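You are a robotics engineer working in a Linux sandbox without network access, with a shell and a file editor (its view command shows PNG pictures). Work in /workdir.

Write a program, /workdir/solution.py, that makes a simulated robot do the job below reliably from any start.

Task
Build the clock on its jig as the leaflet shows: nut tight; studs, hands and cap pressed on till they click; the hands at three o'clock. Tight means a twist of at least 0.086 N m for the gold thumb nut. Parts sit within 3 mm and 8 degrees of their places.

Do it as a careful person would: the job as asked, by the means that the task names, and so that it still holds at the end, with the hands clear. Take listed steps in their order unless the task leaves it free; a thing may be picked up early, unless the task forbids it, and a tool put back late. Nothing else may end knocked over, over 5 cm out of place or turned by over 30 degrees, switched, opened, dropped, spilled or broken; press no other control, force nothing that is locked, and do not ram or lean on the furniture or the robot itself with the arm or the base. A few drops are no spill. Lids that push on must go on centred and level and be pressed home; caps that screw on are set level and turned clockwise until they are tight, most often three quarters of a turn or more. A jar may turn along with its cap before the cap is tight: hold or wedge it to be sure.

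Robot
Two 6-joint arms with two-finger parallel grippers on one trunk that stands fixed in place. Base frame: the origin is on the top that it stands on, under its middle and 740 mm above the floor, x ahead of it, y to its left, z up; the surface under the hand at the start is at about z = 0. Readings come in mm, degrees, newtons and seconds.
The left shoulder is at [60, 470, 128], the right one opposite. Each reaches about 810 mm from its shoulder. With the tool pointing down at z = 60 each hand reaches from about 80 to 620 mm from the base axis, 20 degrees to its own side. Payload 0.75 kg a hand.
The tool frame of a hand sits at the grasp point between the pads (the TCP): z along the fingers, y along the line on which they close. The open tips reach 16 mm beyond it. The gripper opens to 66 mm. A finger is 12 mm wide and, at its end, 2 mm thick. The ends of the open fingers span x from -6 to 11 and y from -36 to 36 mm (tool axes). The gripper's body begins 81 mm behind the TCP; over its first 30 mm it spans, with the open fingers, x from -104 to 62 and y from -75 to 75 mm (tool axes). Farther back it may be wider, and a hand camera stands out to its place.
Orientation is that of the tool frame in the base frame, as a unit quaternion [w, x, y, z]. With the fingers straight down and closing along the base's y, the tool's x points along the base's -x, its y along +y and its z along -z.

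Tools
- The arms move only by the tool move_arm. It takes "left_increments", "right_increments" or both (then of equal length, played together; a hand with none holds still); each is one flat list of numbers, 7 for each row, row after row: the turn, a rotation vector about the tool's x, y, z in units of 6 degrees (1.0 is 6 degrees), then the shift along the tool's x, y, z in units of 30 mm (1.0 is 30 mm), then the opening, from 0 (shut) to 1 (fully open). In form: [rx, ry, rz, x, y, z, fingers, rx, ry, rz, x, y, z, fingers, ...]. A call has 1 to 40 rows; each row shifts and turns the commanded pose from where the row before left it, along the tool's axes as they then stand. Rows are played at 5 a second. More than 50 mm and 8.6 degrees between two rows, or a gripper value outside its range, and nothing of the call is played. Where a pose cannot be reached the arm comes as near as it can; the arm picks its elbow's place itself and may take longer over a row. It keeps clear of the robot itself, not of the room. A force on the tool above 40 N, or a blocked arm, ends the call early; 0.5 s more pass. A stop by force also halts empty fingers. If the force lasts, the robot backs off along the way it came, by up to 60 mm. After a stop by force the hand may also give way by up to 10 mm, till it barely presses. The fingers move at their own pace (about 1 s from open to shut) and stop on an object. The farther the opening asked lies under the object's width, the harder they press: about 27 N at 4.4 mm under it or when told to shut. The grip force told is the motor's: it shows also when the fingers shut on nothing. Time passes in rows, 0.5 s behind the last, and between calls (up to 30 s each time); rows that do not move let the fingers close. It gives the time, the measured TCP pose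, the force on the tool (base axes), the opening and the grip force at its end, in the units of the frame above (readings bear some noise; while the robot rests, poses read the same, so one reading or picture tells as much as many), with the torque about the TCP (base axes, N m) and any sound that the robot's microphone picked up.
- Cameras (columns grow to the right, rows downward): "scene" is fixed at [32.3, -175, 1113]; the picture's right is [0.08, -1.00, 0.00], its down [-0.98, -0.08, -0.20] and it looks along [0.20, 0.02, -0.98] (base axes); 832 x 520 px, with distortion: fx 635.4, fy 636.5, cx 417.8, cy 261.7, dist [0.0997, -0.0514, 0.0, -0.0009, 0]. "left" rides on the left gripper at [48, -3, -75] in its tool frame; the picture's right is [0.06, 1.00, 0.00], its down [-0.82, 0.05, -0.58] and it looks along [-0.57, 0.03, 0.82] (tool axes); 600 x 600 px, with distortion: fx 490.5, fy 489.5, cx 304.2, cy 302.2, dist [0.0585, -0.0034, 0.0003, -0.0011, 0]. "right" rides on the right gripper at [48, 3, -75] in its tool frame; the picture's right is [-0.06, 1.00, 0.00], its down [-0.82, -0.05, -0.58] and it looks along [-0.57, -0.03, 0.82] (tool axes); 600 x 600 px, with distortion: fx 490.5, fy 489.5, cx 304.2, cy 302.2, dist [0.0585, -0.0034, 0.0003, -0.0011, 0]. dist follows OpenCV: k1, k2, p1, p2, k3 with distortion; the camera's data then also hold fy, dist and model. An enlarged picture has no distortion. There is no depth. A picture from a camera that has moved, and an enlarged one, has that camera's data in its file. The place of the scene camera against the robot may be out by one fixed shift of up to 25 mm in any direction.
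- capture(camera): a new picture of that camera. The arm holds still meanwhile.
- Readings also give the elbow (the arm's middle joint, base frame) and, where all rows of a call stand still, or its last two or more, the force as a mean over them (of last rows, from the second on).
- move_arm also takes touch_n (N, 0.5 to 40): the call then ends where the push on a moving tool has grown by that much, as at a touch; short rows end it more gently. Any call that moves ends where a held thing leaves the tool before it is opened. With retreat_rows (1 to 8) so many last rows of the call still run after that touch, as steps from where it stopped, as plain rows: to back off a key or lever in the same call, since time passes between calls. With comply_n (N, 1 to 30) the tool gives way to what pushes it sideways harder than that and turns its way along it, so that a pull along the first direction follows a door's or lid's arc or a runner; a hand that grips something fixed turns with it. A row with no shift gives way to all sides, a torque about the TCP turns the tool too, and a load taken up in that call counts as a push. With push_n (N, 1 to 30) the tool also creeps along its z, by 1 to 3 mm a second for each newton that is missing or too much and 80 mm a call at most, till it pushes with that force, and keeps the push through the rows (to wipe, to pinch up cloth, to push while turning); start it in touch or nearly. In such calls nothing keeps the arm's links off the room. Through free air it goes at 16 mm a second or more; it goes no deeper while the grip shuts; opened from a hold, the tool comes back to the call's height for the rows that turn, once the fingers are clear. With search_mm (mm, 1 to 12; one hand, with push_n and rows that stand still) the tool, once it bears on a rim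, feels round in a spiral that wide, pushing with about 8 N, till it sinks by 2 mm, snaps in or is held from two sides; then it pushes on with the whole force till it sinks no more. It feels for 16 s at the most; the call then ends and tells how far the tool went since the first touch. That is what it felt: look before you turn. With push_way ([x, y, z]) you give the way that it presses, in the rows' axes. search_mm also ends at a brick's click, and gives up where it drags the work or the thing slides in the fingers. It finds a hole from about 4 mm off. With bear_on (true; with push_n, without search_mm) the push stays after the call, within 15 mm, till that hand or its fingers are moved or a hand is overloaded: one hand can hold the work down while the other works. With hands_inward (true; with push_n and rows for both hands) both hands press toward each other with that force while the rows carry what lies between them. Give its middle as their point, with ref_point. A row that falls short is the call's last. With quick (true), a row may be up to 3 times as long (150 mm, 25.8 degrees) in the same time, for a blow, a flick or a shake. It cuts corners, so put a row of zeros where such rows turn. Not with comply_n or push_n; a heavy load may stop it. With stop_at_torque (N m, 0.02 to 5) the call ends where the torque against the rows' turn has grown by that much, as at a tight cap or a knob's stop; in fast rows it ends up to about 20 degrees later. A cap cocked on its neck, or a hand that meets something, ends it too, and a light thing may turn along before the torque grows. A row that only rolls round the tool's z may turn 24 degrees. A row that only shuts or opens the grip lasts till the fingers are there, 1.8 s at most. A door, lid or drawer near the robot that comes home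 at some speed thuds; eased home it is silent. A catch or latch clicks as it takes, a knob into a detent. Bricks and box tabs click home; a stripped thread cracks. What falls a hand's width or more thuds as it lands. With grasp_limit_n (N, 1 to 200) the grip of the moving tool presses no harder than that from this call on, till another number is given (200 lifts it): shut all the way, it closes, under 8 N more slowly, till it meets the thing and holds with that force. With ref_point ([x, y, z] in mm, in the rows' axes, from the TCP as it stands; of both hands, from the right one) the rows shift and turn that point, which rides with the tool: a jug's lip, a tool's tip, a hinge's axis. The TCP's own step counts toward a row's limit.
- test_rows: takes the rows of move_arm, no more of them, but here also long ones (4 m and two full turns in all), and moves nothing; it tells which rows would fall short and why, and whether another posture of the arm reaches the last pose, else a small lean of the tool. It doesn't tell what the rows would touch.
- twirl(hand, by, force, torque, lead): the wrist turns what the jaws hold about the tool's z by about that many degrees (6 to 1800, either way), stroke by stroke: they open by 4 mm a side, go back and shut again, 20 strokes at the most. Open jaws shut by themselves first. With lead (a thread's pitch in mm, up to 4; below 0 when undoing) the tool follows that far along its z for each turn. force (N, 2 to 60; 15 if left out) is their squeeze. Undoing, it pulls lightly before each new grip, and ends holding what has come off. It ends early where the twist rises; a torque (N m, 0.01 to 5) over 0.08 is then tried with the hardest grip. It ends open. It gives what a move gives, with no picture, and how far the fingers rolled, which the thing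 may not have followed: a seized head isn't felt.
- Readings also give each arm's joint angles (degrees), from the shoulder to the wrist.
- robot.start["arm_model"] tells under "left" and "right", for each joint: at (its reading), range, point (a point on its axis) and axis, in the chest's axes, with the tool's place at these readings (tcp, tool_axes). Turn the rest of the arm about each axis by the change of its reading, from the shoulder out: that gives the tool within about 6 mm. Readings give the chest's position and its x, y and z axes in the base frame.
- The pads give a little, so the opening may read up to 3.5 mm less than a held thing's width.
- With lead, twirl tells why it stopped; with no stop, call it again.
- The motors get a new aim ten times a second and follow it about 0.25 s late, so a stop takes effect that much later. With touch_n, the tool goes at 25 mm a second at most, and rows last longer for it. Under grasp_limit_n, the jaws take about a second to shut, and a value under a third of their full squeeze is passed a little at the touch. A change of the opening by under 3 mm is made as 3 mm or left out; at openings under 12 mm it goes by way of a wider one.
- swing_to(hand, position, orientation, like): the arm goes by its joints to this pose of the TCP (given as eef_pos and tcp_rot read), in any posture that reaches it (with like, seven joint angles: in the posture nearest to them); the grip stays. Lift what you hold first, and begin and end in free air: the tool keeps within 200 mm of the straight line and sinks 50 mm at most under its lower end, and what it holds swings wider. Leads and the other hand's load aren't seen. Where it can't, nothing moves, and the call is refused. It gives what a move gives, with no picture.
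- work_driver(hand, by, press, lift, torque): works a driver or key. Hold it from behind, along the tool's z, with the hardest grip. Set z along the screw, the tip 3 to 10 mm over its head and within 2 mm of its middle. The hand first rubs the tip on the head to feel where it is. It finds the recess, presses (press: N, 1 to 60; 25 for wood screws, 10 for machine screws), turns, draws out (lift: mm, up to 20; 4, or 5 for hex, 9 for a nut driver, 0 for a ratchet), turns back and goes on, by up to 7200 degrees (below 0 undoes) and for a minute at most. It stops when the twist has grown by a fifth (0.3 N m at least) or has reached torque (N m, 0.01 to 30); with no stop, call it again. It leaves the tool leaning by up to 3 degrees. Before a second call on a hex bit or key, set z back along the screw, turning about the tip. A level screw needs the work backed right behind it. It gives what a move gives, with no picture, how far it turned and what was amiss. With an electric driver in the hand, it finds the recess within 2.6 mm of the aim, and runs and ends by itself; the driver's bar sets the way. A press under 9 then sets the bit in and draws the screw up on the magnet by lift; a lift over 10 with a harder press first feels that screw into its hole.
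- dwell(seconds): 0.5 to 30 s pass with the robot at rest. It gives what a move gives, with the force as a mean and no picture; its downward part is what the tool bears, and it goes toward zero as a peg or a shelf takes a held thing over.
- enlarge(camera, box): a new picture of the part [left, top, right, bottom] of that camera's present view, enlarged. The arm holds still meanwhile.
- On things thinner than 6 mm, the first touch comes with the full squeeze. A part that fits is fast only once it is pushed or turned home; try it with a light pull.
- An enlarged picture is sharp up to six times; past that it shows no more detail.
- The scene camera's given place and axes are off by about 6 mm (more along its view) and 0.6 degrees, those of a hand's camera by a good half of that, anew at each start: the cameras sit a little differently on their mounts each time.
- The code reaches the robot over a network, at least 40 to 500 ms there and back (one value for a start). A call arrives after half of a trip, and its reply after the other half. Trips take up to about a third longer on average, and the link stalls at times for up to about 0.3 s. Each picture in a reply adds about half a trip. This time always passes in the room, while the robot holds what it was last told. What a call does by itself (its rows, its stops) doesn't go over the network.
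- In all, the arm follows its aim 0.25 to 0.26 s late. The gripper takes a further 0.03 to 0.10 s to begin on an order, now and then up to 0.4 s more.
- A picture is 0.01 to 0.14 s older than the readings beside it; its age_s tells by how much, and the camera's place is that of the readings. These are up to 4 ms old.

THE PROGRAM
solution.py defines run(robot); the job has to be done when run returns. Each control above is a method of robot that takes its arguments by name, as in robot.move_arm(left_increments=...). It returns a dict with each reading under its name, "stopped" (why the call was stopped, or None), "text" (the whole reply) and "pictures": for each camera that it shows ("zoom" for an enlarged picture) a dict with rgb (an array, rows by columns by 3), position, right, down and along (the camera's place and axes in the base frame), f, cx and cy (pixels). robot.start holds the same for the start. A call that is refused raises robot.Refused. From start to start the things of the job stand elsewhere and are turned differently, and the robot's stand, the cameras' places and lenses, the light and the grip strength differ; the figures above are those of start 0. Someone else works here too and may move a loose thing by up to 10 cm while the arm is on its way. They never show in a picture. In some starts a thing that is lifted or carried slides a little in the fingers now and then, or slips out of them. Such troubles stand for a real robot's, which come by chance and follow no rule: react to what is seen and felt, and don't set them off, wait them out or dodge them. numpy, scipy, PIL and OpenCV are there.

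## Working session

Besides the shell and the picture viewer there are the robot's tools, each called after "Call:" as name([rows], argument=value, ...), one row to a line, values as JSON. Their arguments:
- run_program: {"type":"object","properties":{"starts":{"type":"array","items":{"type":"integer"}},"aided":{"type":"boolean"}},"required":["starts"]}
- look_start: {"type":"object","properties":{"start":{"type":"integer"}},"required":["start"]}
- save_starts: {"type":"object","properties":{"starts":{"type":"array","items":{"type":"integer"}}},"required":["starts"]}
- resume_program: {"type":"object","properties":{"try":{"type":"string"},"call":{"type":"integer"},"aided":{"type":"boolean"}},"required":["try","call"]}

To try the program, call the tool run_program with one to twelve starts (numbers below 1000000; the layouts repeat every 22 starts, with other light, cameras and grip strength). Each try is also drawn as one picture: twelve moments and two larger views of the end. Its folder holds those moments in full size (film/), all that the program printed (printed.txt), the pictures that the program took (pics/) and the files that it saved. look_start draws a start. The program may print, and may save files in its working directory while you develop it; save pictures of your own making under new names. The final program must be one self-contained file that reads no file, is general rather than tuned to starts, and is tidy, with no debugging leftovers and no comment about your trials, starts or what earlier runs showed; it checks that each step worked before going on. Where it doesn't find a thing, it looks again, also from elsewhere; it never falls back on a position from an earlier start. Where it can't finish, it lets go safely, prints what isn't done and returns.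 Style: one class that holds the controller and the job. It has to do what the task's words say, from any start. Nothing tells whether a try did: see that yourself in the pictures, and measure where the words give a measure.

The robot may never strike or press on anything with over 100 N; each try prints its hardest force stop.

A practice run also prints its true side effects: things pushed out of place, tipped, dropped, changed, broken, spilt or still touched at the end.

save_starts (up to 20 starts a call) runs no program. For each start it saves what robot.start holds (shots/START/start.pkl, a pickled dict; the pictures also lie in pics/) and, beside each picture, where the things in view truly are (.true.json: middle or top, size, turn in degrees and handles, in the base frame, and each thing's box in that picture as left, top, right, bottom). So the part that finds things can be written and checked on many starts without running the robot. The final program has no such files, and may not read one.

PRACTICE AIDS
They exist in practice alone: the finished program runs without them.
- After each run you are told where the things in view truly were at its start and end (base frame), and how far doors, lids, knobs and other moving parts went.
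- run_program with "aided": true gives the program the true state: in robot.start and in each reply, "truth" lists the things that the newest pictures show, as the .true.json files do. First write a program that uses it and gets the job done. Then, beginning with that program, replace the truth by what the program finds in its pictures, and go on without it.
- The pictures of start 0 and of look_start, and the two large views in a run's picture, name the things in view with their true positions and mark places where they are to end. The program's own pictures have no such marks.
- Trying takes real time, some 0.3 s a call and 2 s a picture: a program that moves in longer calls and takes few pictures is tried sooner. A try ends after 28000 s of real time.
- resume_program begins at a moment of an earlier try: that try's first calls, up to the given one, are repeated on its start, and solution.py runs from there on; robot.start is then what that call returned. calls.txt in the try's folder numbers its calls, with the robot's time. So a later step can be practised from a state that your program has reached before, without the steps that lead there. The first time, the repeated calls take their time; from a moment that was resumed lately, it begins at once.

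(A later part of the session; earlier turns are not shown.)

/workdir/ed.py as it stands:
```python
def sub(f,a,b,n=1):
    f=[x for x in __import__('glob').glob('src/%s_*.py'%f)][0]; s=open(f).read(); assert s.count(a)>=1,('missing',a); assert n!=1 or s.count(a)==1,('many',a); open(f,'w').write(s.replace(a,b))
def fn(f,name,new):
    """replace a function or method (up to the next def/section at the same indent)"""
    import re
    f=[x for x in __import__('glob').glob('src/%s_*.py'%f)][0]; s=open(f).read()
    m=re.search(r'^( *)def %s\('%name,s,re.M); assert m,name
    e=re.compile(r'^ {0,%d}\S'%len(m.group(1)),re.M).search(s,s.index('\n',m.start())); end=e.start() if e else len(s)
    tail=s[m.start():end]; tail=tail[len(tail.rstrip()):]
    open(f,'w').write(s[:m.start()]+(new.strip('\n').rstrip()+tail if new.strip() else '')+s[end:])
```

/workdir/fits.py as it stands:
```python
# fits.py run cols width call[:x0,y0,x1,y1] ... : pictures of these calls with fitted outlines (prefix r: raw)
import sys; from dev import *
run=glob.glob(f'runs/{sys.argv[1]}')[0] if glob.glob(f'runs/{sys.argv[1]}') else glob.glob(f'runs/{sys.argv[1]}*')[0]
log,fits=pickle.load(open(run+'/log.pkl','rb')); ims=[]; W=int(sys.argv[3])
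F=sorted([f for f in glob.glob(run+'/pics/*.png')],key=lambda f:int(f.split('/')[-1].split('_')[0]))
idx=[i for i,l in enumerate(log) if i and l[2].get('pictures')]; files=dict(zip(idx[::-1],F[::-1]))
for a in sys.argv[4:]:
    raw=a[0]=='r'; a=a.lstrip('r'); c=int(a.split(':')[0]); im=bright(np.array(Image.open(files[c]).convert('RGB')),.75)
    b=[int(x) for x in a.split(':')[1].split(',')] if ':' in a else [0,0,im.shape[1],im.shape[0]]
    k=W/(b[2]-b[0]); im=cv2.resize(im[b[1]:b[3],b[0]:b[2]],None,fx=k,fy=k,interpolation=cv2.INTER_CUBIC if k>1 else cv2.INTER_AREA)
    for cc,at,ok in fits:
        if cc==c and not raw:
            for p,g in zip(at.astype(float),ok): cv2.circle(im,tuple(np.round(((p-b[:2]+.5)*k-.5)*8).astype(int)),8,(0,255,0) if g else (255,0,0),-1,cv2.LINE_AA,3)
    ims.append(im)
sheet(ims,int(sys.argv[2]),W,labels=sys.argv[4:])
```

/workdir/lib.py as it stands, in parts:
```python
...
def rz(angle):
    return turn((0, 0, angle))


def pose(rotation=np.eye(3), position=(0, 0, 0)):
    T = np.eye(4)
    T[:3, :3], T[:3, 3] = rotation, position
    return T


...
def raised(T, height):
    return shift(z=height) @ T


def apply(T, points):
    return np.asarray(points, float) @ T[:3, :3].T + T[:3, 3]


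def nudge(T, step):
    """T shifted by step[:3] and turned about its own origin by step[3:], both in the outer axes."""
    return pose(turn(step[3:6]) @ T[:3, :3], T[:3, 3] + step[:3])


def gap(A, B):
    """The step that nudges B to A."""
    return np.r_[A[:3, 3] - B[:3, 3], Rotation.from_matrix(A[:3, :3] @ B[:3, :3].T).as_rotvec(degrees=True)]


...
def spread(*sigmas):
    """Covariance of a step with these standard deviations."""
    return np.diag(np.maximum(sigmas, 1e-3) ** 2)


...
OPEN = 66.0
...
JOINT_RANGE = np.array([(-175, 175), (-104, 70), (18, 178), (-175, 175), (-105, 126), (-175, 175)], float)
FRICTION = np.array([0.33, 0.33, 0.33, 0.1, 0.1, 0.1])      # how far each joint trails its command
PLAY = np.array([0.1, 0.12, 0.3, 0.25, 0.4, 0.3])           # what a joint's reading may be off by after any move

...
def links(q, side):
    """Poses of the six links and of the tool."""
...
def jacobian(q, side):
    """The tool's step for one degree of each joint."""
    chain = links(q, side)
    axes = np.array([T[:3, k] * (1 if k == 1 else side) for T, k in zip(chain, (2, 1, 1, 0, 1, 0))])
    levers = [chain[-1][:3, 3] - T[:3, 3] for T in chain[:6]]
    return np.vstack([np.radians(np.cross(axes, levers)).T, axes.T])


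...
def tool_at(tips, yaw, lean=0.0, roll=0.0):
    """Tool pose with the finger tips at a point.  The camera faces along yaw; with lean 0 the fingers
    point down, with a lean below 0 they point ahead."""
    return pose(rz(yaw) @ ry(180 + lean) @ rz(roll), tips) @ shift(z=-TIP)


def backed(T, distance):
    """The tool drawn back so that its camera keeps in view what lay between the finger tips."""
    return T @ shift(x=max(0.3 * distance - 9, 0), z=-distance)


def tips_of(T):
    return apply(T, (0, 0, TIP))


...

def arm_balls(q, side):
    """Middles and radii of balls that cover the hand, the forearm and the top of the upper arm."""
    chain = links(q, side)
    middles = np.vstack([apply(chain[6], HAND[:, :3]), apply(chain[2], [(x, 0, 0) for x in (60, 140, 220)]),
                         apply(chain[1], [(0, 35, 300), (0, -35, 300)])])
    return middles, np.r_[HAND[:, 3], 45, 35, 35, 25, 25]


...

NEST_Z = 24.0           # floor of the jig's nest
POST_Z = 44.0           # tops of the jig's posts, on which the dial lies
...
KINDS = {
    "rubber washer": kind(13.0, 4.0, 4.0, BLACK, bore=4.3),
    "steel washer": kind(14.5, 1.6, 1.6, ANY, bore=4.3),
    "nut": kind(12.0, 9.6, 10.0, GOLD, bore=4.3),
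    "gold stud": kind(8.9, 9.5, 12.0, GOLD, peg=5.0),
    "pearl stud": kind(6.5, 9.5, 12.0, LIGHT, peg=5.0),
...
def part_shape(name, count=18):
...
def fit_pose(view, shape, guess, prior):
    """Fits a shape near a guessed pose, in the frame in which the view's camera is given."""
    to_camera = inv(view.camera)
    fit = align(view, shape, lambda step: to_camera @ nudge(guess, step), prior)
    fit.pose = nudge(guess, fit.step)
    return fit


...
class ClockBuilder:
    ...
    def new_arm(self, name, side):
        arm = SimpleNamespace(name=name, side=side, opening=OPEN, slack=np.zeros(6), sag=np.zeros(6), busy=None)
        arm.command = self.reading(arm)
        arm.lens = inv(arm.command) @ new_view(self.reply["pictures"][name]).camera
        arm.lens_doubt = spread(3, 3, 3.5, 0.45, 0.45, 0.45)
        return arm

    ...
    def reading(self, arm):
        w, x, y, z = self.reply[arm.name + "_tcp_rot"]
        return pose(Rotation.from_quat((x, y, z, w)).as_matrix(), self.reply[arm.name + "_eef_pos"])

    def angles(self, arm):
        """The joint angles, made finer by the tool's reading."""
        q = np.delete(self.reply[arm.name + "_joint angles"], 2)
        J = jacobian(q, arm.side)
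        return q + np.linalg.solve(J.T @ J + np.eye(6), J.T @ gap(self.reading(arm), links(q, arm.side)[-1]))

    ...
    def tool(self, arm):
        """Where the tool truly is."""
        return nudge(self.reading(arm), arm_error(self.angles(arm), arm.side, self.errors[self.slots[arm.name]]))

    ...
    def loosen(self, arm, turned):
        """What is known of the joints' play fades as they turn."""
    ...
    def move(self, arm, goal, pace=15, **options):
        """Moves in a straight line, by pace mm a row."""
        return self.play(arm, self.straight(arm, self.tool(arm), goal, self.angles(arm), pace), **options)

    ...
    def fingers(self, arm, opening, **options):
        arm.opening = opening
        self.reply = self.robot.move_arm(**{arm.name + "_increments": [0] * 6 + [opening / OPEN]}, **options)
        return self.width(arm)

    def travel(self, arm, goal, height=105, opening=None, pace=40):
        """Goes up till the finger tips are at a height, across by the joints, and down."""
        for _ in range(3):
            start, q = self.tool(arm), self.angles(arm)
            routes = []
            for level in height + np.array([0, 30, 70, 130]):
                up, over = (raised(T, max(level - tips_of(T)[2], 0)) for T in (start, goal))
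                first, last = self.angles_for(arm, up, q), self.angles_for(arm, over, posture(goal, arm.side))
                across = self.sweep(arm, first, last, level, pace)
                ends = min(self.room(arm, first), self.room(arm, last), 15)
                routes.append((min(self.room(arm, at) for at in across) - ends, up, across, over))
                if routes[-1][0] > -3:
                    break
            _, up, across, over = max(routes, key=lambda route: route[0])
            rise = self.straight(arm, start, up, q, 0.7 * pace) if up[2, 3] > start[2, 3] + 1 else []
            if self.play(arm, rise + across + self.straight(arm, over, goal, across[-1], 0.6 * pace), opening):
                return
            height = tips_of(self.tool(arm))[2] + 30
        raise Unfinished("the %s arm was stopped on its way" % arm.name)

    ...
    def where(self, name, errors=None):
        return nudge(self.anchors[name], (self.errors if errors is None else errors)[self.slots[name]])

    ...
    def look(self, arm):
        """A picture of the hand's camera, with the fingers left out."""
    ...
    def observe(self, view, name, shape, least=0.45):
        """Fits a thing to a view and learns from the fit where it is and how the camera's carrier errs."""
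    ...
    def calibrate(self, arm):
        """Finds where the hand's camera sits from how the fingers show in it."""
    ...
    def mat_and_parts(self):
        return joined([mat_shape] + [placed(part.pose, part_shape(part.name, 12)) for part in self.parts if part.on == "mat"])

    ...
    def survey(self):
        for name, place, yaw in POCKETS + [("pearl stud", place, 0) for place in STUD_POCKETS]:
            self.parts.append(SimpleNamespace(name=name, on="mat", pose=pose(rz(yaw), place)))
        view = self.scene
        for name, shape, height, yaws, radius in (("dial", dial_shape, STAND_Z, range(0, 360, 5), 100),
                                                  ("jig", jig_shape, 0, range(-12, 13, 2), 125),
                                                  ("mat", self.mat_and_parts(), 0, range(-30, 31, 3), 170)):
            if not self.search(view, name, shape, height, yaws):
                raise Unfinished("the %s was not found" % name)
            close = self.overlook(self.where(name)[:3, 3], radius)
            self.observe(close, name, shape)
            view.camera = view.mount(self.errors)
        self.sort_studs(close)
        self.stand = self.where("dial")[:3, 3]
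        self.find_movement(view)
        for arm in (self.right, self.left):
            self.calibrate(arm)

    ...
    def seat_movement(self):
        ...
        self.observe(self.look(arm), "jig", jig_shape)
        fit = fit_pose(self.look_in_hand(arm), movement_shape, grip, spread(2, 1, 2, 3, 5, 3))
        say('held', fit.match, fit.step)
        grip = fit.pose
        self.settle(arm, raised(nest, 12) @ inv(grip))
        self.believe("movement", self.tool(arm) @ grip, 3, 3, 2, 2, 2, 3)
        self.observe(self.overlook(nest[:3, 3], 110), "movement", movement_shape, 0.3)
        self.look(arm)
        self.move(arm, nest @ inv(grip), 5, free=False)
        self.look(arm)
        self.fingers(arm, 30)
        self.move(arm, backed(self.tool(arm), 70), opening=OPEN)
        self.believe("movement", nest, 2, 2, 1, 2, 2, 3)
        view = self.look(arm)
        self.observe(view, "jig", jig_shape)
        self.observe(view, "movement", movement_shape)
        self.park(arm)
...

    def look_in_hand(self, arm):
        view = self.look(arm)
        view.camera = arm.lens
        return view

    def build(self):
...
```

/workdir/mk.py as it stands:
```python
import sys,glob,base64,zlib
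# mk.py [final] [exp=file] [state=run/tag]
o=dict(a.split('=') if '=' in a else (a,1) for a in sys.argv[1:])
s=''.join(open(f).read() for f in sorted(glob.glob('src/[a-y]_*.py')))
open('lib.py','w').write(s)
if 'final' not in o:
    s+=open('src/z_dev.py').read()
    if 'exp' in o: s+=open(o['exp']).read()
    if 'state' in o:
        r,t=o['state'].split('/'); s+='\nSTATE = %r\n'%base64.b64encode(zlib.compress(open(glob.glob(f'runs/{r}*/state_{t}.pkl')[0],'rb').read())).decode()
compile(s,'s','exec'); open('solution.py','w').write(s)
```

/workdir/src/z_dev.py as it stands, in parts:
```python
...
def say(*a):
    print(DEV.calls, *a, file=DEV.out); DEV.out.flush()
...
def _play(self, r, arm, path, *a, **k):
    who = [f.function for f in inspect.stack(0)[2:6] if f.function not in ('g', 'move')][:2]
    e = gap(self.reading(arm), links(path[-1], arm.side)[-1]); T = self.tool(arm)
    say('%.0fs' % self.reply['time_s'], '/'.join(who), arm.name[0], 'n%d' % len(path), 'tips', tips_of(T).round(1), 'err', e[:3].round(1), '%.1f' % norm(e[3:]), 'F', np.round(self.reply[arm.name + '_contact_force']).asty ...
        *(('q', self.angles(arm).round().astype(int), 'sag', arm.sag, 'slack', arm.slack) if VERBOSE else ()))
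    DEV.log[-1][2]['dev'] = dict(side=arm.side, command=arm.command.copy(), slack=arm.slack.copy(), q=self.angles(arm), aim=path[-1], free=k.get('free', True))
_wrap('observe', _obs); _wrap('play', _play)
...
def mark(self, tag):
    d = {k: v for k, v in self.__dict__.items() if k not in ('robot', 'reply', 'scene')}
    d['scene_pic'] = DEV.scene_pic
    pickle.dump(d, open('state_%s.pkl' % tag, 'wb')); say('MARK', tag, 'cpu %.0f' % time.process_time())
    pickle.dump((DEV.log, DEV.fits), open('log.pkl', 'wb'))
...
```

```bash
cd /workdir && python3 - <<'E'
from ed import *
sub('a','''FRICTION = np.array([0.33, 0.33, 0.33, 0.1, 0.1, 0.1])      # how far each joint trails its command
''','')
sub('a','''def arm_balls(''','''def trail(q, side, way):
    """How far the joints stay behind their commands, by weight and by friction against the way (-1 to 1) they go."""
    weight = (jacobian(q, side)[2] + np.cross(np.radians(jacobian(q, side)[3:].T), -115 * links(q, side)[-1][:3, 2])[:, 2])
    sag = np.array([0, 0.29, -0.3, 0, -0.12, 0]) + weight * (0, 0.175, 0, 0.2, 0.2, 0)
    return sag + way * (np.array([0.12, 0.13, 0.4, 0.18, 0.18, 0.12]) + abs(weight) * (0, 0.082, 0, 0.06, 0.06, 0))


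def arm_balls(''')
sub('b','NEST_Z = 24.0','NEST_Z = 26.0')
sub('d','slack=np.zeros(6), sag=np.zeros(6)','lag=np.zeros((2, 6))')
fn('d','play','''
    def play(self, arm, path, opening=None, learn=0.5, **options):
        """Leads the joints along a path.  The commands run ahead by what the joints trail them, and what is
        left over at the end is learnt for each way of each joint."""
        arm.opening = arm.opening if opening is None else opening
        start = last = self.angles(arm)
        rows = []
        for q in path:
            way = np.clip((q - last) / 0.05, -1, 1)
            shares = np.array([1 + way, 1 - way]) / 2
            aim, last = links(q + trail(q, arm.side, way) + (shares * arm.lag).sum(0), arm.side)[-1], q
            step = gap(aim, arm.command)
            count = int(max(norm(step[:3]) / 49, norm(step[3:]) / 8.5)) + 1
            for _ in range(count):
                axes = arm.command[:3, :3].T
                rows.append(np.r_[axes @ step[3:] / count / 6, axes @ step[:3] / count / 30, arm.opening / OPEN])
                arm.command = nudge(arm.command, step / count)
        stopped = False
        while rows and not stopped:
            self.reply = self.robot.move_arm(**{arm.name + "_increments": np.ravel(rows[:40]).tolist()}, **options)
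            stopped, rows = bool(self.reply["stopped"]) or "out of reach" in self.reply["text"], rows[40:]
        q = self.angles(arm)
        arm.lag *= np.exp(-abs(q - start)[:3].max() / 60)
        if stopped:
            arm.command = self.reading(arm)
        else:
            arm.lag += learn * shares * np.clip(last - q, -0.5, 0.5)
        self.loosen(arm, q - start)
        return not stopped
''')
fn('d','settle','''
    def settle(self, arm, goal, within=0.5, tries=6):
        """Corrects the tool's place by the first three joints till it is within a distance of the goal."""
        for _ in range(tries):
            off, q = tips_of(goal) - tips_of(self.tool(arm)), self.angles(arm)
            if norm(gap(goal, self.tool(arm))[3:]) > 1.2 or norm(off) > 8:
                self.move(arm, goal, 8)
            elif norm(off * (1, 1, 0.6)) > within:
                self.play(arm, [q + np.r_[np.linalg.solve(jacobian(q, arm.side)[:3, :3], off), 0, 0, 0]])
            else:
                break

    def swing(self, arm, goal):
        x, y, z, w = Rotation.from_matrix(goal[:3, :3]).as_quat()
        self.reply = self.robot.swing_to(hand=arm.name, position=goal[:3, 3].tolist(), orientation=[w, x, y, z])
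        arm.command = goal
''')
sub('d','across[-1], 0.6 * pace), opening):','across[-1], 0.5 * pace), opening, 0):')
sub('e','free=False','learn=0')
sub('e','''            self.calibrate(arm)''','''            self.swing(arm, tool_at((300, -380 * arm.side, 190), 20 * arm.side))
            self.calibrate(arm)''')
sub('z',"""'sag', arm.sag, 'slack', arm.slack)""","""'dq', path[-1] - self.angles(arm), 'lag', arm.lag[:, :3].ravel())""")
sub('z',"slack=arm.slack.copy(), ","")
sub('e','''    def look_in_hand(self, arm):''','''    # ------------------------------------------------------------------------------- small parts

    def take(self, part, yaw, lean, depth):
        arm, kind_ = self.right, KINDS[part.name]
        shape = part_shape(part.name)

        def grip():
            return tool_at(apply(self.where("mat") @ part.pose, (0, 0, depth)), yaw, lean)

        self.travel(arm, backed(grip(), 35), opening=OPEN)
        self.observe(self.look(arm), "mat", self.mat_and_parts())
        self.move(arm, backed(grip(), 14), 8, opening=2 * kind_.radius + 14)
        self.settle(arm, backed(grip(), 14), 1.5)
        view = self.look(arm)
        self.observe(view, "mat", self.mat_and_parts())
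        fit = fit_pose(view, shape, self.where("mat") @ part.pose, spread(1, 1, 0, 0, 0, 3 * bool(kind_.blade)))
        say('part', fit.match, fit.step)
        part.pose = inv(self.where("mat")) @ fit.pose
        self.move(arm, backed(grip(), 1), 5)
        self.settle(arm, grip(), 0.6)
        self.look(arm)
        self.fingers(arm, 0)
        held = inv(self.tool(arm)) @ self.where("mat") @ part.pose
        say('grip', held[:3, 3])
        part.on = "hand"
        self.move(arm, raised(self.tool(arm), 25), 6)
        fit = fit_pose(self.look_in_hand(arm), shape, held, spread(1.5, 1, 0.5, 1, 3, 0))
        say('held', fit.match, fit.step, fit.pose[:3, 3])
        return fit.pose

    def look_in_hand(self, arm):''')
E
cat > x3.py <<'E'
VERBOSE=True
def main(self):
    self.build(); mark(self, 'movement')
    arm = self.right; part = self.parts[0]
    held = self.take(part, 30, 0, -1.5)
    both = lambda v: (self.observe(v, "jig", jig_shape), self.observe(v, "movement", movement_shape, .3))
    at = lambda z: pose(rz(45) @ rz(-30) @ (self.where('mat') @ part.pose)[:3, :3], apply(self.where("movement"), (0, 0, z))) @ inv(held)
    self.travel(arm, at(80), 110); both(self.look(arm))
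    self.settle(arm, at(65), 1); both(self.look(arm))
    self.settle(arm, at(50), .7); self.look(arm)
    self.settle(arm, at(41), .5); self.look(arm)
    mark(self, 'rubber41')
    for z in (36, 30, 24, 18): self.move(arm, at(z), 3, learn=0); self.look(arm)
    self.fingers(arm, 40); self.move(arm, at(80)); self.look(arm)
E
python3 mk.py exp=x3.py
```

```text
(no output)
```

Call:
run_program(starts=[0,8])

```text
start 0: the program ran to its end; ended at 126 s after 99 calls; force stops 0; side effects: none; picture: runs/012_start0/film.png
truly, at the start (base frame, mm): clock movement middle [436.0, 119.0, 30.0], turned -3.0 degrees; poured dial middle [261.0, -19.0, 43.0], turned -41.0 degrees; rubber washer middle [340.0, -316.0, 22.0], turned 98.0 degrees; steel washer middle [347.0, -369.0, 21.0], turned 98.0 degrees; gold thumb nut middle [354.0, -421.0, 16.0], turned 98.0 degrees; gold stud middle [261.0, -472.0, 14.0], turned 98.0 degrees; gold stud middle [300.0, -418.0, 14.0], turned 98.0 degrees; gold stud middle [203.0, -383.0, 14.0], turned 98.0 degrees; gold stud middle [209.0, -430.0, 14.0], turned 98.0 degrees; pearl stud middle [196.0, -335.0, 14.0], turned 98.0 degrees; pearl stud middle [248.0, -376.0, 14.0], turned 98.0 degrees; pearl stud middle [216.0, -478.0, 14.0], turned 98.0 degrees; pearl stud middle [288.0, -323.0, 14.0], turned 98.0 degrees; pearl stud middle [255.0, -424.0, 14.0], turned 98.0 degrees; pearl stud middle [307.0, -465.0, 14.0], turned 98.0 degrees; pearl stud middle [294.0, -370.0, 14.0], turned 98.0 degrees
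truly, at the end (base frame, mm): clock movement middle [310.0, -185.0, 56.0], turned -90.0 degrees; poured dial middle [261.0, -19.0, 43.0], turned -41.0 degrees; rubber washer middle [297.0, -184.0, 44.0], turned 113.0 degrees; steel washer middle [347.0, -369.0, 21.0], turned 98.0 degrees; gold thumb nut middle [354.0, -421.0, 16.0], turned 98.0 degrees; gold stud middle [261.0, -472.0, 14.0], turned 98.0 degrees; gold stud middle [300.0, -418.0, 14.0], turned 98.0 degrees; gold stud middle [203.0, -383.0, 14.0], turned 98.0 degrees; pearl stud middle [196.0, -335.0, 14.0], turned 98.0 degrees; pearl stud middle [287.0, -323.0, 14.0], turned 98.0 degrees; pearl stud middle [307.0, -466.0, 14.0], turned 98.0 degrees; pearl stud middle [242.0, -329.0, 14.0], turned 98.0 degrees; short hour hand middle [397.0, -327.0, 15.0], turned -82.0 degrees; long minute hand middle [440.0, -420.0, 15.0], turned 8.0 degrees; black end cap middle [390.0, -460.0, 16.0], turned 98.0 degrees; blue tile middle [298.0, 370.0, 5.0], turned 88.0 degrees

start 8: the program ran to its end; ended at 118 s after 93 calls; force stops 0; side effects: none; picture: runs/012_start8/film.png
truly, at the start (base frame, mm): clock movement middle [407.0, 14.0, 30.0], turned -19.0 degrees; poured dial middle [190.0, 42.0, 43.0], turned -72.0 degrees; rubber washer middle [351.0, -325.0, 22.0], turned 92.0 degrees; steel washer middle [353.0, -379.0, 21.0], turned 92.0 degrees; gold thumb nut middle [355.0, -431.0, 16.0], turned 92.0 degrees; gold stud middle [257.0, -473.0, 14.0], turned 92.0 degrees; gold stud middle [301.0, -423.0, 14.0], turned 92.0 degrees; gold stud middle [208.0, -379.0, 14.0], turned 92.0 degrees; gold stud middle [209.0, -426.0, 14.0], turned 92.0 degrees; pearl stud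 middle [206.0, -331.0, 14.0], turned 92.0 degrees; pearl stud middle [254.0, -377.0, 14.0], turned 92.0 degrees; pearl stud middle [211.0, -474.0, 14.0], turned 92.0 degrees; pearl stud middle [298.0, -327.0, 14.0], turned 92.0 degrees; pearl stud middle [255.0, -425.0, 14.0], turned 92.0 degrees; pearl stud middle [303.0, -471.0, 14.0], turned 92.0 degrees; pearl stud middle [300.0, -375.0, 14.0], turned 92.0 degrees
truly, at the end (base frame, mm): clock movement middle [311.0, -185.0, 56.0], turned -90.0 degrees; poured dial middle [190.0, 42.0, 43.0], turned -72.0 degrees; rubber washer middle [297.0, -185.0, 44.0], turned 126.0 degrees; gold stud middle [257.0, -473.0, 14.0], turned 92.0 degrees; gold stud middle [301.0, -423.0, 14.0], turned 92.0 degrees; gold stud middle [208.0, -379.0, 14.0], turned 92.0 degrees; gold stud middle [209.0, -426.0, 14.0], turned 92.0 degrees; pearl stud middle [206.0, -331.0, 14.0], turned 92.0 degrees; pearl stud middle [254.0, -377.0, 14.0], turned 92.0 degrees; pearl stud middle [211.0, -474.0, 14.0], turned 92.0 degrees; pearl stud middle [298.0, -327.0, 14.0], turned 92.0 degrees; pearl stud middle [255.0, -425.0, 14.0], turned 92.0 degrees; pearl stud middle [303.0, -471.0, 14.0], turned 92.0 degrees; pearl stud middle [300.0, -375.0, 14.0], turned 92.0 degrees; pearl stud middle [252.0, -329.0, 14.0], turned 92.0 degrees; short hour hand middle [407.0, -342.0, 15.0], turned -88.0 degrees
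```

```bash
cd /workdir && for s in 0; do sed -n '/MARK surv/,$p' runs/012_start$s/out.txt | sed 's/ q \[[^]]*\]//; s/  */ /g' | cut -c1-200; done;  sed -n '/MARK surv/,$p' runs/012_start8/out.txt | sed 's/ q \[.*//; s/  */ /g' | cut -c1-200
```

```text
34 MARK surveyed cpu 24
34 plan right 60 -35 21.5
35 66s travel/seat_movement r n14 tips [403.6 56.8 81.5] err [-0.1 0.8 3. ] 0.4 F [2 2 4] w 65.8 dq [ 0.04 0.11 0.33 -0.4 -0.32 0.44] lag [0. 0. 0. 0. 0. 0.]
36 see right movement True m0.92 n130 s1.5 [0.3 3. 0.1 0.2 0.2 0.2] [433.3 105.6 -2.3] y87.1 t0.0
37 68s seat_movement/build r n4 tips [429.3 93. 45.7] err [ 2.4 -1.8 1.6] 0.3 F [-10 -14 0] w 65.8 dq [ 0.32 0.25 -0.21 -0.35 0.1 0.72] lag [ 0.16 0.12 0. 0. 0. -0.11]
38 see right movement True m0.79 n119 s1.9 [ 0.1 -0.1 -2. 0.4 0.2 0. ] [433.1 105.2 -1.5] y87.3 t0.0
39 69s seat_movement/build r n3 tips [432.7 107.3 25.2] err [-1.2 0.7 1.1] 0.2 F [ -9 -16 1] w 29.6 dq [-0.15 -0.05 0.4 0.18 -0.55 -0.28] lag [0.07 0.08 0. 0. 0. 0.11]
40 see right movement True m0.72 n113 s1.3 [ 0. 0.1 -0.8 0.2 0.1 0. ] [433.2 105.1 -1.1] y87.3 t0.0
41 71s settle/seat_movement r n1 tips [433.6 106.9 23.3] err [-0.4 0.3 -1.1] 0.1 F [0 0 2] w 29.6 dq [-0.03 -0.01 -0.22 -0.09 0.31 0.12] lag [ 0.07 0.08 -0.11 -0.02 -0. 0.11]
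42 71s settle/seat_movement r n1 tips [433.7 106.9 25.7] err [-0.4 0.2 1.3] 0.2 F [13 21 -3] w 29.6 dq [-0.04 0.2 -0.19 0.01 0.13 -0.1 ] lag [ 0.07 0.08 -0.19 -0.03 0.1 0.09]
43 72s settle/seat_movement r n1 tips [434.2 107.5 26.6] err [0.2 0.8 2.2] 0.4 F [1 1 2] w 29.6 dq [-0.03 0.19 -0.1 -0.02 0.31 0.09] lag [ 0.07 0.17 -0.19 -0.05 0.1 0.04]
44 73s settle/seat_movement r n1 tips [433.7 106.6 22. ] err [-0.3 0.1 -2.4] 0.1 F [2 3 3] w 29.6 dq [-0.04 -0.12 -0.23 0.03 0.35 -0.01] lag [ 0.06 0.11 -0.3 -0.06 0.1 0.04]
45 74s settle/seat_movement r n1 tips [433.5 105.8 22.5] err [-0.5 -0.7 -1.9] 0.5 F [ 8 11 -4] w 29.6 dq [ 0.01 -0.16 0.12 -0.03 -0.4 0.17] lag [ 0.06 0.11 -0.26 -0.06 0.02 0.06]
46 75s settle/seat_movement r n1 tips [434.6 108. 26.5] err [0.5 1.2 2.1] 0.4 F [-4 -7 -4] w 29.6 dq [-0.02 0.02 0.21 -0.03 0.15 -0.03] lag [ 0.06 0.12 -0.26 -0.06 0.03 0.16]
47 fingers 0 -> 6.1 26.8
48 77s seat_movement/build r n2 tips [434.2 107.6 45.7] err [-0.3 -0.4 -2. ] 0.4 F [ 3 3 -7] w 6.1 dq [-0.02 -0.22 0.18 0.08 -0.33 -0.05] lag [ 0.05 0.11 -0.25 -0.06 -0.09 0.24]
49 held 0.59375 [-0.12 0.31 -0.37 -1.68 1.01 0. ]
50 83s travel/seat_movement r n18 tips [ 295.8 -190.3 85.4] err [ 0.6 -1.6 0.5] 0.4 F [0 2 3] w 6.1 dq [ 0.22 0.25 -0.21 -0.08 0.06 -0.11] lag [ 0.02 0.04 -0.09 -0.02 -0.03 0.08]
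51 see right jig False m0.42 n79 s0.8 [-0.4 -0.2 -1.1 0.1 0.1 -0.1] [ 292.7 -186.6 0. ] y-0.1 t0.0
52 held 0.8125 [ 0.23 0.16 -0.88 0.24 0.63 0.01]
53 87s settle/seat_movement r n3 tips [ 296.3 -188.5 65.5] err [ 0.3 -0.2 -0.9] 0.2 F [1 1 4] w 6.1 dq [ 0.01 -0.21 0.05 0.08 -0.07 -0.11] lag [ 0.02 -0.07 -0.06 -0.02 -0.03 0.08]
54 87s settle/seat_movement r n1 tips [ 296.3 -187.9 65.7] err [ 0.3 0.3 -0.7] 0.3 F [ 3 8 -5] w 6.1 dq [ 0.08 -0.01 -0.08 -0.01 0.33 0.21] lag [ 0.06 -0.07 -0.09 -0.02 -0.03 0.07]
55 88s settle/seat_movement r n1 tips [ 295.8 -188.4 66.6] err [-0.2 -0.2 0.2] 0.1 F [ 4 10 -5] w 6.1 dq [-0.01 0.03 -0. -0.05 -0.07 -0.04] lag [ 0.05 -0.07 -0.09 -0.02 -0.02 0.07]
56 see scene movement True m0.36 n130 s1.6 [ 2.3 5.5 1.9 -0.1 0.9 -0.2] [ 289.9 -187.9 37.3] y0.1 t0.8
58 90s seat_movement/build r n3 tips [ 297.7 -187.4 54.8] err [1.6 0.7 0.4] 0.6 F [1 2 3] w 6.1 dq [ 0.16 0.15 -0.13 0.32 0.55 -0.13] lag [ 0.05 -0.07 -0.09 -0.02 -0.02 0.07]
60 fingers 30 -> 30.2 0.1
61 93s seat_movement/build r n5 tips [ 251.5 -166.7 101.2] err [ 0.2 -1.8 -1.4] 0.1 F [ 1 1 -7] w 66.1 dq [ 0.06 0.23 -0.63 0.15 0.46 -0.13] lag [ 0.08 -0.06 -0.08 -0.02 0.1 -0.19]
62 see right jig True m0.87 n125 s1.2 [ 0.2 0.2 -0.9 0.2 -0.1 -0.2] [ 295.4 -185.2 0. ] y-0.1 t0.0
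62 see right movement True m0.81 n129 s1.1 [ 2. -0.3 -2.2 0.3 0.4 0.4] [ 292.3 -185.3 26.3] y0.1 t0.5
63 97s travel/park r n14 tips [ 299. -379.1 168. ] err [-1.1 0.7 -2.5] 0.1 F [ 2 1 -2] w 66.1 dq [-0.28 -0.03 -0.44 0.07 0.32 -0.21] lag [ 0.03 -0.02 -0.03 -0.01 0.04 -0.08]
64 see scene jig True m0.86 n235 s1.5 [ 0.1 -0.1 3.8 0.2 -0.1 0.1] [ 295.7 -186.6 0. ] y-0.1 t0.0
64 see scene movement True m0.67 n130 s4.5 [ 1.5 -1.5 -2.2 0. -0.1 0.1] [ 293.1 -185.9 24.6] y-0.0 t0.6
64 MARK movement cpu 30
65 99s travel/take r n6 tips [ 334.1 -315.7 55.2] err [-0.8 2.3 1.6] 0.1 F [0 0 5] w 66.1 dq [-0.45 0.11 0.22 0.06 -0.29 -0.56] lag [ 0.02 -0.02 -0.02 -0.01 0.03 -0.05]
66 see right mat True m0.87 n146 s0.8 [-0.3 -0.3 0.8 -0.2 0. 0. ] [ 315.6 -392.5 -0. ] y7.4 t0.0
67 101s take/main r n3 tips [ 335.3 -316.3 33.8] err [-0.9 0.9 1.3] 0.1 F [1 1 5] w 40.0 dq [-0.3 0.17 0.09 0.17 -0.33 -0.42] lag [ 0.02 0.07 0.02 -0.16 0.03 -0.05]
68 see right mat True m0.89 n122 s1.0 [-0.1 -0.6 0.1 -0.1 -0.1 -0. ] [ 315.6 -392.5 -0. ] y7.4 t0.0
68 part 1.0 [-0.04 -0.05 -0. -0. 0. 0. ]
69 103s take/main r n3 tips [ 335.9 -316.4 19.4] err [-0.2 0.9 -0.1] 0.1 F [0 0 5] w 40.0 dq [-0.19 -0.06 0.06 0.08 0. -0.22] lag [ 0.02 0.04 0.05 -0.25 0.03 -0.05]
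70 104s settle/take r n1 tips [ 335. -317.9 16.7] err [-0.8 -0.6 -1.9] 0.3 F [-6 -2 1] w 40.0 dq [ 0.04 -0.27 -0.09 -0.02 0.02 0.09] lag [ 0.02 -0.1 0.02 -0.22 0.03 -0.06]
71 104s settle/take r n1 tips [ 336.5 -317. 19.9] err [0.5 0.3 1.5] 0.1 F [ 2 1 -6] w 40.0 dq [-0.01 0.04 0.3 0.01 -0.43 -0.02] lag [ 0.02 -0.1 0.02 -0.22 0.05 0.08]
72 105s settle/take r n1 tips [ 336. -317. 19.4] err [0.1 0.2 0.9] 0.4 F [1 1 2] w 40.0 dq [-0.01 0.27 -0.15 -0.04 0.22 0.11] lag [ 0.01 0.03 -0.05 -0.23 0.05 0.08]
74 fingers 0 -> 23.2 26.3
74 grip [-0.9 0.03 13.84]
75 108s take/main r n5 tips [ 334.3 -318.9 42.6] err [-0.8 -1.2 -0.2] 0.3 F [ 1 1 -6] w 23.2 dq [ 0.21 0.08 -0.15 -0.18 -0.13 0.51] lag [ 0.07 0.03 -0.05 -0.16 0.09 0. ]
76 held 1.0 [ 0.12 -0.07 0.21 0.11 1.18 -0. ] [-0.78 -0.04 14.05]
77 111s travel/main r n8 tips [ 293.7 -186.6 103.1] err [1.3 0.6 0.7] 0.3 F [1 0 4] w 23.2 dq [ 0.11 -0.01 0.14 -0.02 0.15 0.22] lag [ 0.05 0.02 -0.04 -0.11 0.06 0. ]
78 see right jig True m0.87 n69 s0.6 [ 0.1 0.7 0.2 -0.2 -0.1 0. ] [ 294.5 -186. 0. ] y-0.2 t0.0
78 see right movement True m0.70 n127 s4.3 [-1.1 0.2 0.9 -0.1 -0.2 -0.1] [ 293.3 -186. 24. ] y-0.1 t0.6
79 112s settle/main r n2 tips [ 292.6 -186.2 87.3] err [0.3 0.6 0.3] 0.2 F [0 1 4] w 23.2 dq [ 0.02 -0. 0.07 -0.11 0.09 0.19] lag [ 0.05 0.02 -0. -0.1 0.06 0. ]
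80 see right jig True m0.82 n61 s1.8 [ 0.6 -0.3 -0.1 0. -0. 0. ] [ 294. -185.8 0. ] y-0.2 t0.0
80 see right movement True m0.53 n122 s2.7 [-0.4 0.2 0.6 0. -0.1 0. ] [ 293.3 -186. 23.8] y-0.1 t0.6
81 114s settle/main r n2 tips [ 293.8 -187. 72.1] err [ 1.3 -0.2 0.3] 0.4 F [1 1 5] w 23.2 dq [ 0.04 0.02 0.05 0.27 0.11 -0.35] lag [ 0.06 0.03 0.02 -0.09 0.06 0. ]
82 114s settle/main r n1 tips [ 293. -186.8 71.9] err [0.6 0.1 0.1] 0.2 F [ 4 4 -4] w 23.2 dq [ 0.09 -0.02 0.06 -0.05 0.03 0.3 ] lag [ 0.1 0.03 0.05 -0.09 0.05 0. ]
84 116s settle/main r n2 tips [ 293.6 -186.4 62.9] err [1.2 0.3 0.1] 0.2 F [0 0 4] w 23.2 dq [ 0.15 -0.12 0.18 -0.08 0.01 0.44] lag [ 0.12 -0.03 0.14 -0.03 0.05 0. ]
85 116s settle/main r n1 tips [ 292.4 -187.2 61.5] err [-0. -0.4 -1.3] 0.3 F [ 7 9 -1] w 23.2 dq [ 0.1 -0.15 -0.08 -0.13 0.07 -0.02] lag [ 0.17 -0.03 0.1 -0.03 -0.03 0. ]
86 117s settle/main r n1 tips [ 294.1 -185.8 63.6] err [1.5 1. 0.9] 0.2 F [ 0 0 -4] w 23.2 dq [ 0.07 -0.14 0.38 0.04 -0.13 0. ] lag [ 0.19 -0.03 0.12 -0.03 -0.1 0.17]
87 118s settle/main r n1 tips [ 292.7 -186.9 63.2] err [ 0.3 -0.1 0.3] 0.1 F [ 7 8 -2] w 23.2 dq [ 0.04 0.03 0.02 0. 0. -0.02] lag [ 0.21 -0.03 0.13 -0.03 -0.09 0.17]
88 MARK rubber41 cpu 33
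89 119s main/run r n2 tips [ 292. -187.7 57.6] err [-0.6 -1. -0.2] 0.2 F [1 0 4] w 23.2 dq [-0.03 0.07 -0.14 0.12 -0.1 0.06] lag [ 0.21 -0.03 0.13 -0.03 -0.09 0.17]
91 120s main/run r n2 tips [ 292. -187.1 50.9] err [-0.5 -0.4 -0.9] 0.2 F [1 1 5] w 23.2 dq [-0.01 -0.11 -0.03 -0.05 -0.09 0.02] lag [ 0.21 -0.03 0.13 -0.03 -0.08 0.17]
93 122s main/run r n2 tips [ 292.4 -187.1 45.1] err [-0.2 -0.5 -0.7] 0.1 F [0 2 5] w 23.2 dq [ 0.06 0.08 -0.26 -0.09 0.3 0.18] lag [ 0.21 -0.03 0.13 -0.03 -0.08 0.17]
95 123s main/run r n2 tips [ 292.3 -186.7 41.5] err [-0.4 -0.1 1.7] 0.2 F [ 2 2 12] w 23.2 dq [ 0. 0.29 -0.03 -0.09 -0.13 0.11] lag [ 0.2 -0.03 0.13 -0.03 -0.08 0.17]
97 fingers 40 -> 39.4 0.0
98 126s main/run r n5 tips [ 292.3 -188.6 100.8] err [ 0.1 -1.7 -0.9] 0.2 F [ 1 1 -6] w 40.3 dq [ 0.17 0.19 -0.44 0.03 0.29 0.03] lag [ 0.27 -0.03 0.12 -0.02 0.02 -0.07]
99 MARK end cpu 33
34 MARK surveyed cpu 24
34 plan right -20 -20 23.0
35 66s travel/seat_movement r n13 tips [373.3 18.4 105.3] err [-2.6 1.6 12.8] 1.0 F [0 4 3] w 66.0
36 see right movement True m0.95 n130 s1.0 [-0.9 0.6 1.4 0.2 0.2 -0. ] [414.2 0.9 -3.1] y71.3 t0.0
37 68s seat_movement/build r n5 tips [407.9 3.2 45. ] err [ 0.7 -0.3 -0.6] 0.4 F [0 3 3] w 66.0
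38 see right movement True m0.90 n114 s2.3 [-0.5 -0.7 -2. 0.2 -0.1 0. ] [413.6 0.9 -2.5] y71.2 t0.0
39 70s seat_movement/build r n3 tips [414.3 -0.6 20.3] err [-0.1 -1. -2.4] 0.4 F [ -7 -10 1] w 30.0
40 see right movement True m0.80 n108 s1.0 [ 0.3 0.1 0.2 0.2 -0.1 0. ] [414. 0.9 -2.5] y71.2 t0.0
41 71s settle/seat_movement r n1 tips [415.4 0.3 22.8] err [ 0.3 -0.2 0.1] 0.2 F [ 2 3 -6] w 30.0
42 fingers 0 -> 6.2 31.4
43 73s seat_movement/build r n2 tips [415.9 0.4 42.8] err [ 0.6 0.2 -1.7] 0.3 F [ 2 4 -6] w 6.2
44 held 0.75 [ 0.06 0.11 -1.12 -1.46 -0.34 0.45]
45 78s travel/seat_movement r n15 tips [ 308.2 -184.9 82. ] err [0.2 0.9 0.1] 0.3 F [1 1 3] w 6.2
46 see right jig True m0.92 n50 s1.0 [-0. 0.2 1.3 -0.4 0.1 0.1] [ 307.8 -183.8 0. ] y0.0 t0.0
47 held 0.7692307692307693 [ 0.19 -0.13 -0.93 -0. 0.19 0.22]
48 80s settle/seat_movement r n3 tips [ 307.9 -186.2 63.8] err [ 0.1 -0.3 -0.3] 0.4 F [2 1 3] w 6.2
49 see scene movement True m0.47 n130 s1.4 [-0.1 0.2 5.6 -1.1 -0.2 -0.3] [ 308.2 -184.8 36.4] y0.5 t1.3
51 82s seat_movement/build r n3 tips [ 307. -185.1 52.3] err [-0.9 0.8 0.2] 0.4 F [0 1 4] w 6.2
53 fingers 30 -> 30.2 0.0
54 84s seat_movement/build r n5 tips [ 306.8 -149.7 111. ] err [-0.5 -0. -1.2] 0.4 F [-6 -9 -2] w 66.0
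55 see right jig True m0.79 n112 s0.9 [-0.8 0.7 -0.3 -0. -0. 0. ] [ 307.4 -183.5 0. ] y0.0 t0.0
55 see right movement True m0.68 n130 s2.5 [-1. -0.5 -2.8 4.2 -0.9 -0.7] [ 307.4 -183. 26.7] y-0.3 t4.3
56 89s travel/park r n16 tips [ 300.7 -379.9 170.4] err [ 1. -0. 0.1] 0.2 F [7 2 3] w 66.0
57 see scene jig True m0.94 n232 s0.8 [ 0.1 0. -0.2 0. 0.1 -0. ] [ 307.8 -184.8 0. ] y-0.0 t0.0
57 see scene movement True m0.67 n130 s3.1 [-0.3 0.3 -0.9 0.9 0.6 -0.5] [ 307.3 -183.1 26.3] y-0.4 t3.4
57 MARK movement cpu 28
58 91s travel/take r n6 tips [ 358. -325.6 52.9] err [-0.7 0.2 -0.6] 0.3 F [1 1 4] w 66.0
59 see right mat True m0.92 n136 s0.8 [-0.5 -0.7 0.6 -0.1 0.1 -0.2] [ 332.4 -398.1 0. ] y1.9 t0.0
60 92s take/main r n3 tips [ 359.6 -324.7 31.7] err [-0.4 0.5 -0.8] 0.1 F [1 0 4] w 40.0
61 see right mat True m0.95 n110 s0.9 [-0. 0.2 -0.2 -0.1 -0.2 0. ] [ 332.5 -398.1 0. ] y1.9 t0.0
61 part 1.0 [ 0.01 0.01 -0. -0. 0. 0. ]
62 94s take/main r n3 tips [ 359.8 -324.6 19.1] err [-0.3 0.4 -0.4] 0.2 F [1 2 5] w 40.0
63 95s settle/take r n1 tips [ 359.3 -324.9 17.3] err [-0.7 0.3 -1.2] 0.2 F [-7 -4 1] w 40.0
64 96s settle/take r n1 tips [ 360.2 -325.7 17.5] err [ 0.1 -0.5 -1. ] 0.2 F [ 1 1 -6] w 40.0
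65 96s settle/take r n1 tips [ 361.3 -325.5 19.6] err [ 1.1 -0.4 1.1] 0.4 F [ 9 3 -2] w 40.0
66 97s settle/take r n1 tips [ 359.9 -325. 18.4] err [-0.1 0.2 -0.1] 0.1 F [1 0 4] w 40.0
68 fingers 0 -> 23.7 31.4
68 grip [-1.13 -0.47 13.4 ]
69 100s take/main r n5 tips [ 358. -325.1 41.5] err [-0.9 0.2 -0.9] 0.3 F [ 1 0 -7] w 23.7
70 held 1.0 [ 0.09 0.41 0. -0.36 0.08 0. ] [-1.03 -0.05 13.4 ]
71 102s travel/main r n8 tips [ 307.4 -188.5 103.8] err [-0.4 -0.2 0.3] 0.2 F [-1 1 4] w 24.6
72 see right jig True m0.85 n68 s1.2 [ 1.1 1.5 0.2 -0.1 -0. 0.1] [ 307.4 -184.8 0. ] y-0.1 t0.0
72 see right movement True m0.48 n124 s3.9 [-1.3 -1.4 1.6 -0. 0.1 -0.6] [ 307.4 -183.5 25.1] y0.0 t3.1
73 104s settle/main r n3 tips [ 308.1 -187.9 87.2] err [ 0.5 -0.4 -0.2] 0.1 F [0 0 4] w 24.6
74 see right jig True m0.88 n51 s1.9 [-0. 0. -1.5 0.1 -0. 0.1] [ 307.3 -184.2 0. ] y-0.1 t0.0
74 see right movement True m0.43 n118 s2.9 [-0.2 0.3 0.6 -0. -0.3 -0.3] [ 307.5 -183.5 25.2] y0.1 t2.8
75 105s settle/main r n2 tips [ 307.7 -186.4 72.9] err [0.4 0.2 0.4] 0.1 F [1 1 3] w 24.6
77 106s settle/main r n2 tips [ 306.9 -186.8 63.5] err [-0.3 -0.6 -0. ] 0.1 F [1 0 4] w 24.6
78 107s settle/main r n1 tips [ 306.8 -186.9 61.9] err [-0.4 -0.7 -1.6] 0.3 F [-4 -6 -1] w 24.6
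79 108s settle/main r n1 tips [ 307.7 -185.1 63.6] err [0.4 0.9 0.1] 0.1 F [ 0 0 -5] w 24.6
80 109s settle/main r n1 tips [ 307.4 -185.8 64.6] err [0.2 0.3 1.1] 0.3 F [ 8 8 -3] w 24.6
81 110s settle/main r n1 tips [ 307. -186.3 63.1] err [-0.1 -0.1 -0.4] 0.1 F [-2 -2 1] w 24.6
82 MARK rubber41 cpu 30
83 111s main/run r n2 tips [ 307.1 -186. 61.4] err [-0. -0. 2.9] 0.1 F [-2 -2 11] w 24.6
85 112s main/run r n3 tips [ 307.5 -184.7 54.2] err [0.4 0.9 1.7] 0.2 F [1 0 5] w 24.6
87 114s main/run r n3 tips [ 307.3 -184.5 47.8] err [0.2 0.8 1.3] 0.2 F [1 1 4] w 24.6
89 115s main/run r n3 tips [ 307.4 -184.4 42.1] err [0.4 0.6 1.5] 0.1 F [1 1 8] w 24.6
91 fingers 40 -> 39.0 0.1
92 118s main/run r n5 tips [ 307.6 -188.4 101.8] err [-0.1 -0.5 -0.7] 0.2 F [ 2 1 -5] w 39.6
93 MARK end cpu 30
```

```bash
cd /workdir && python3 fits.py 012_start0 4 480 36 40 51 56:157,0,675,518 62:100,50,500,450 73 80 84 2>&1 | tail -1;  python3 fits.py 012_start0 4 480 36 40 51 56:157,0,675,518 62:100,50,500,450 73 80 88
```

```text
KeyError: 84
```

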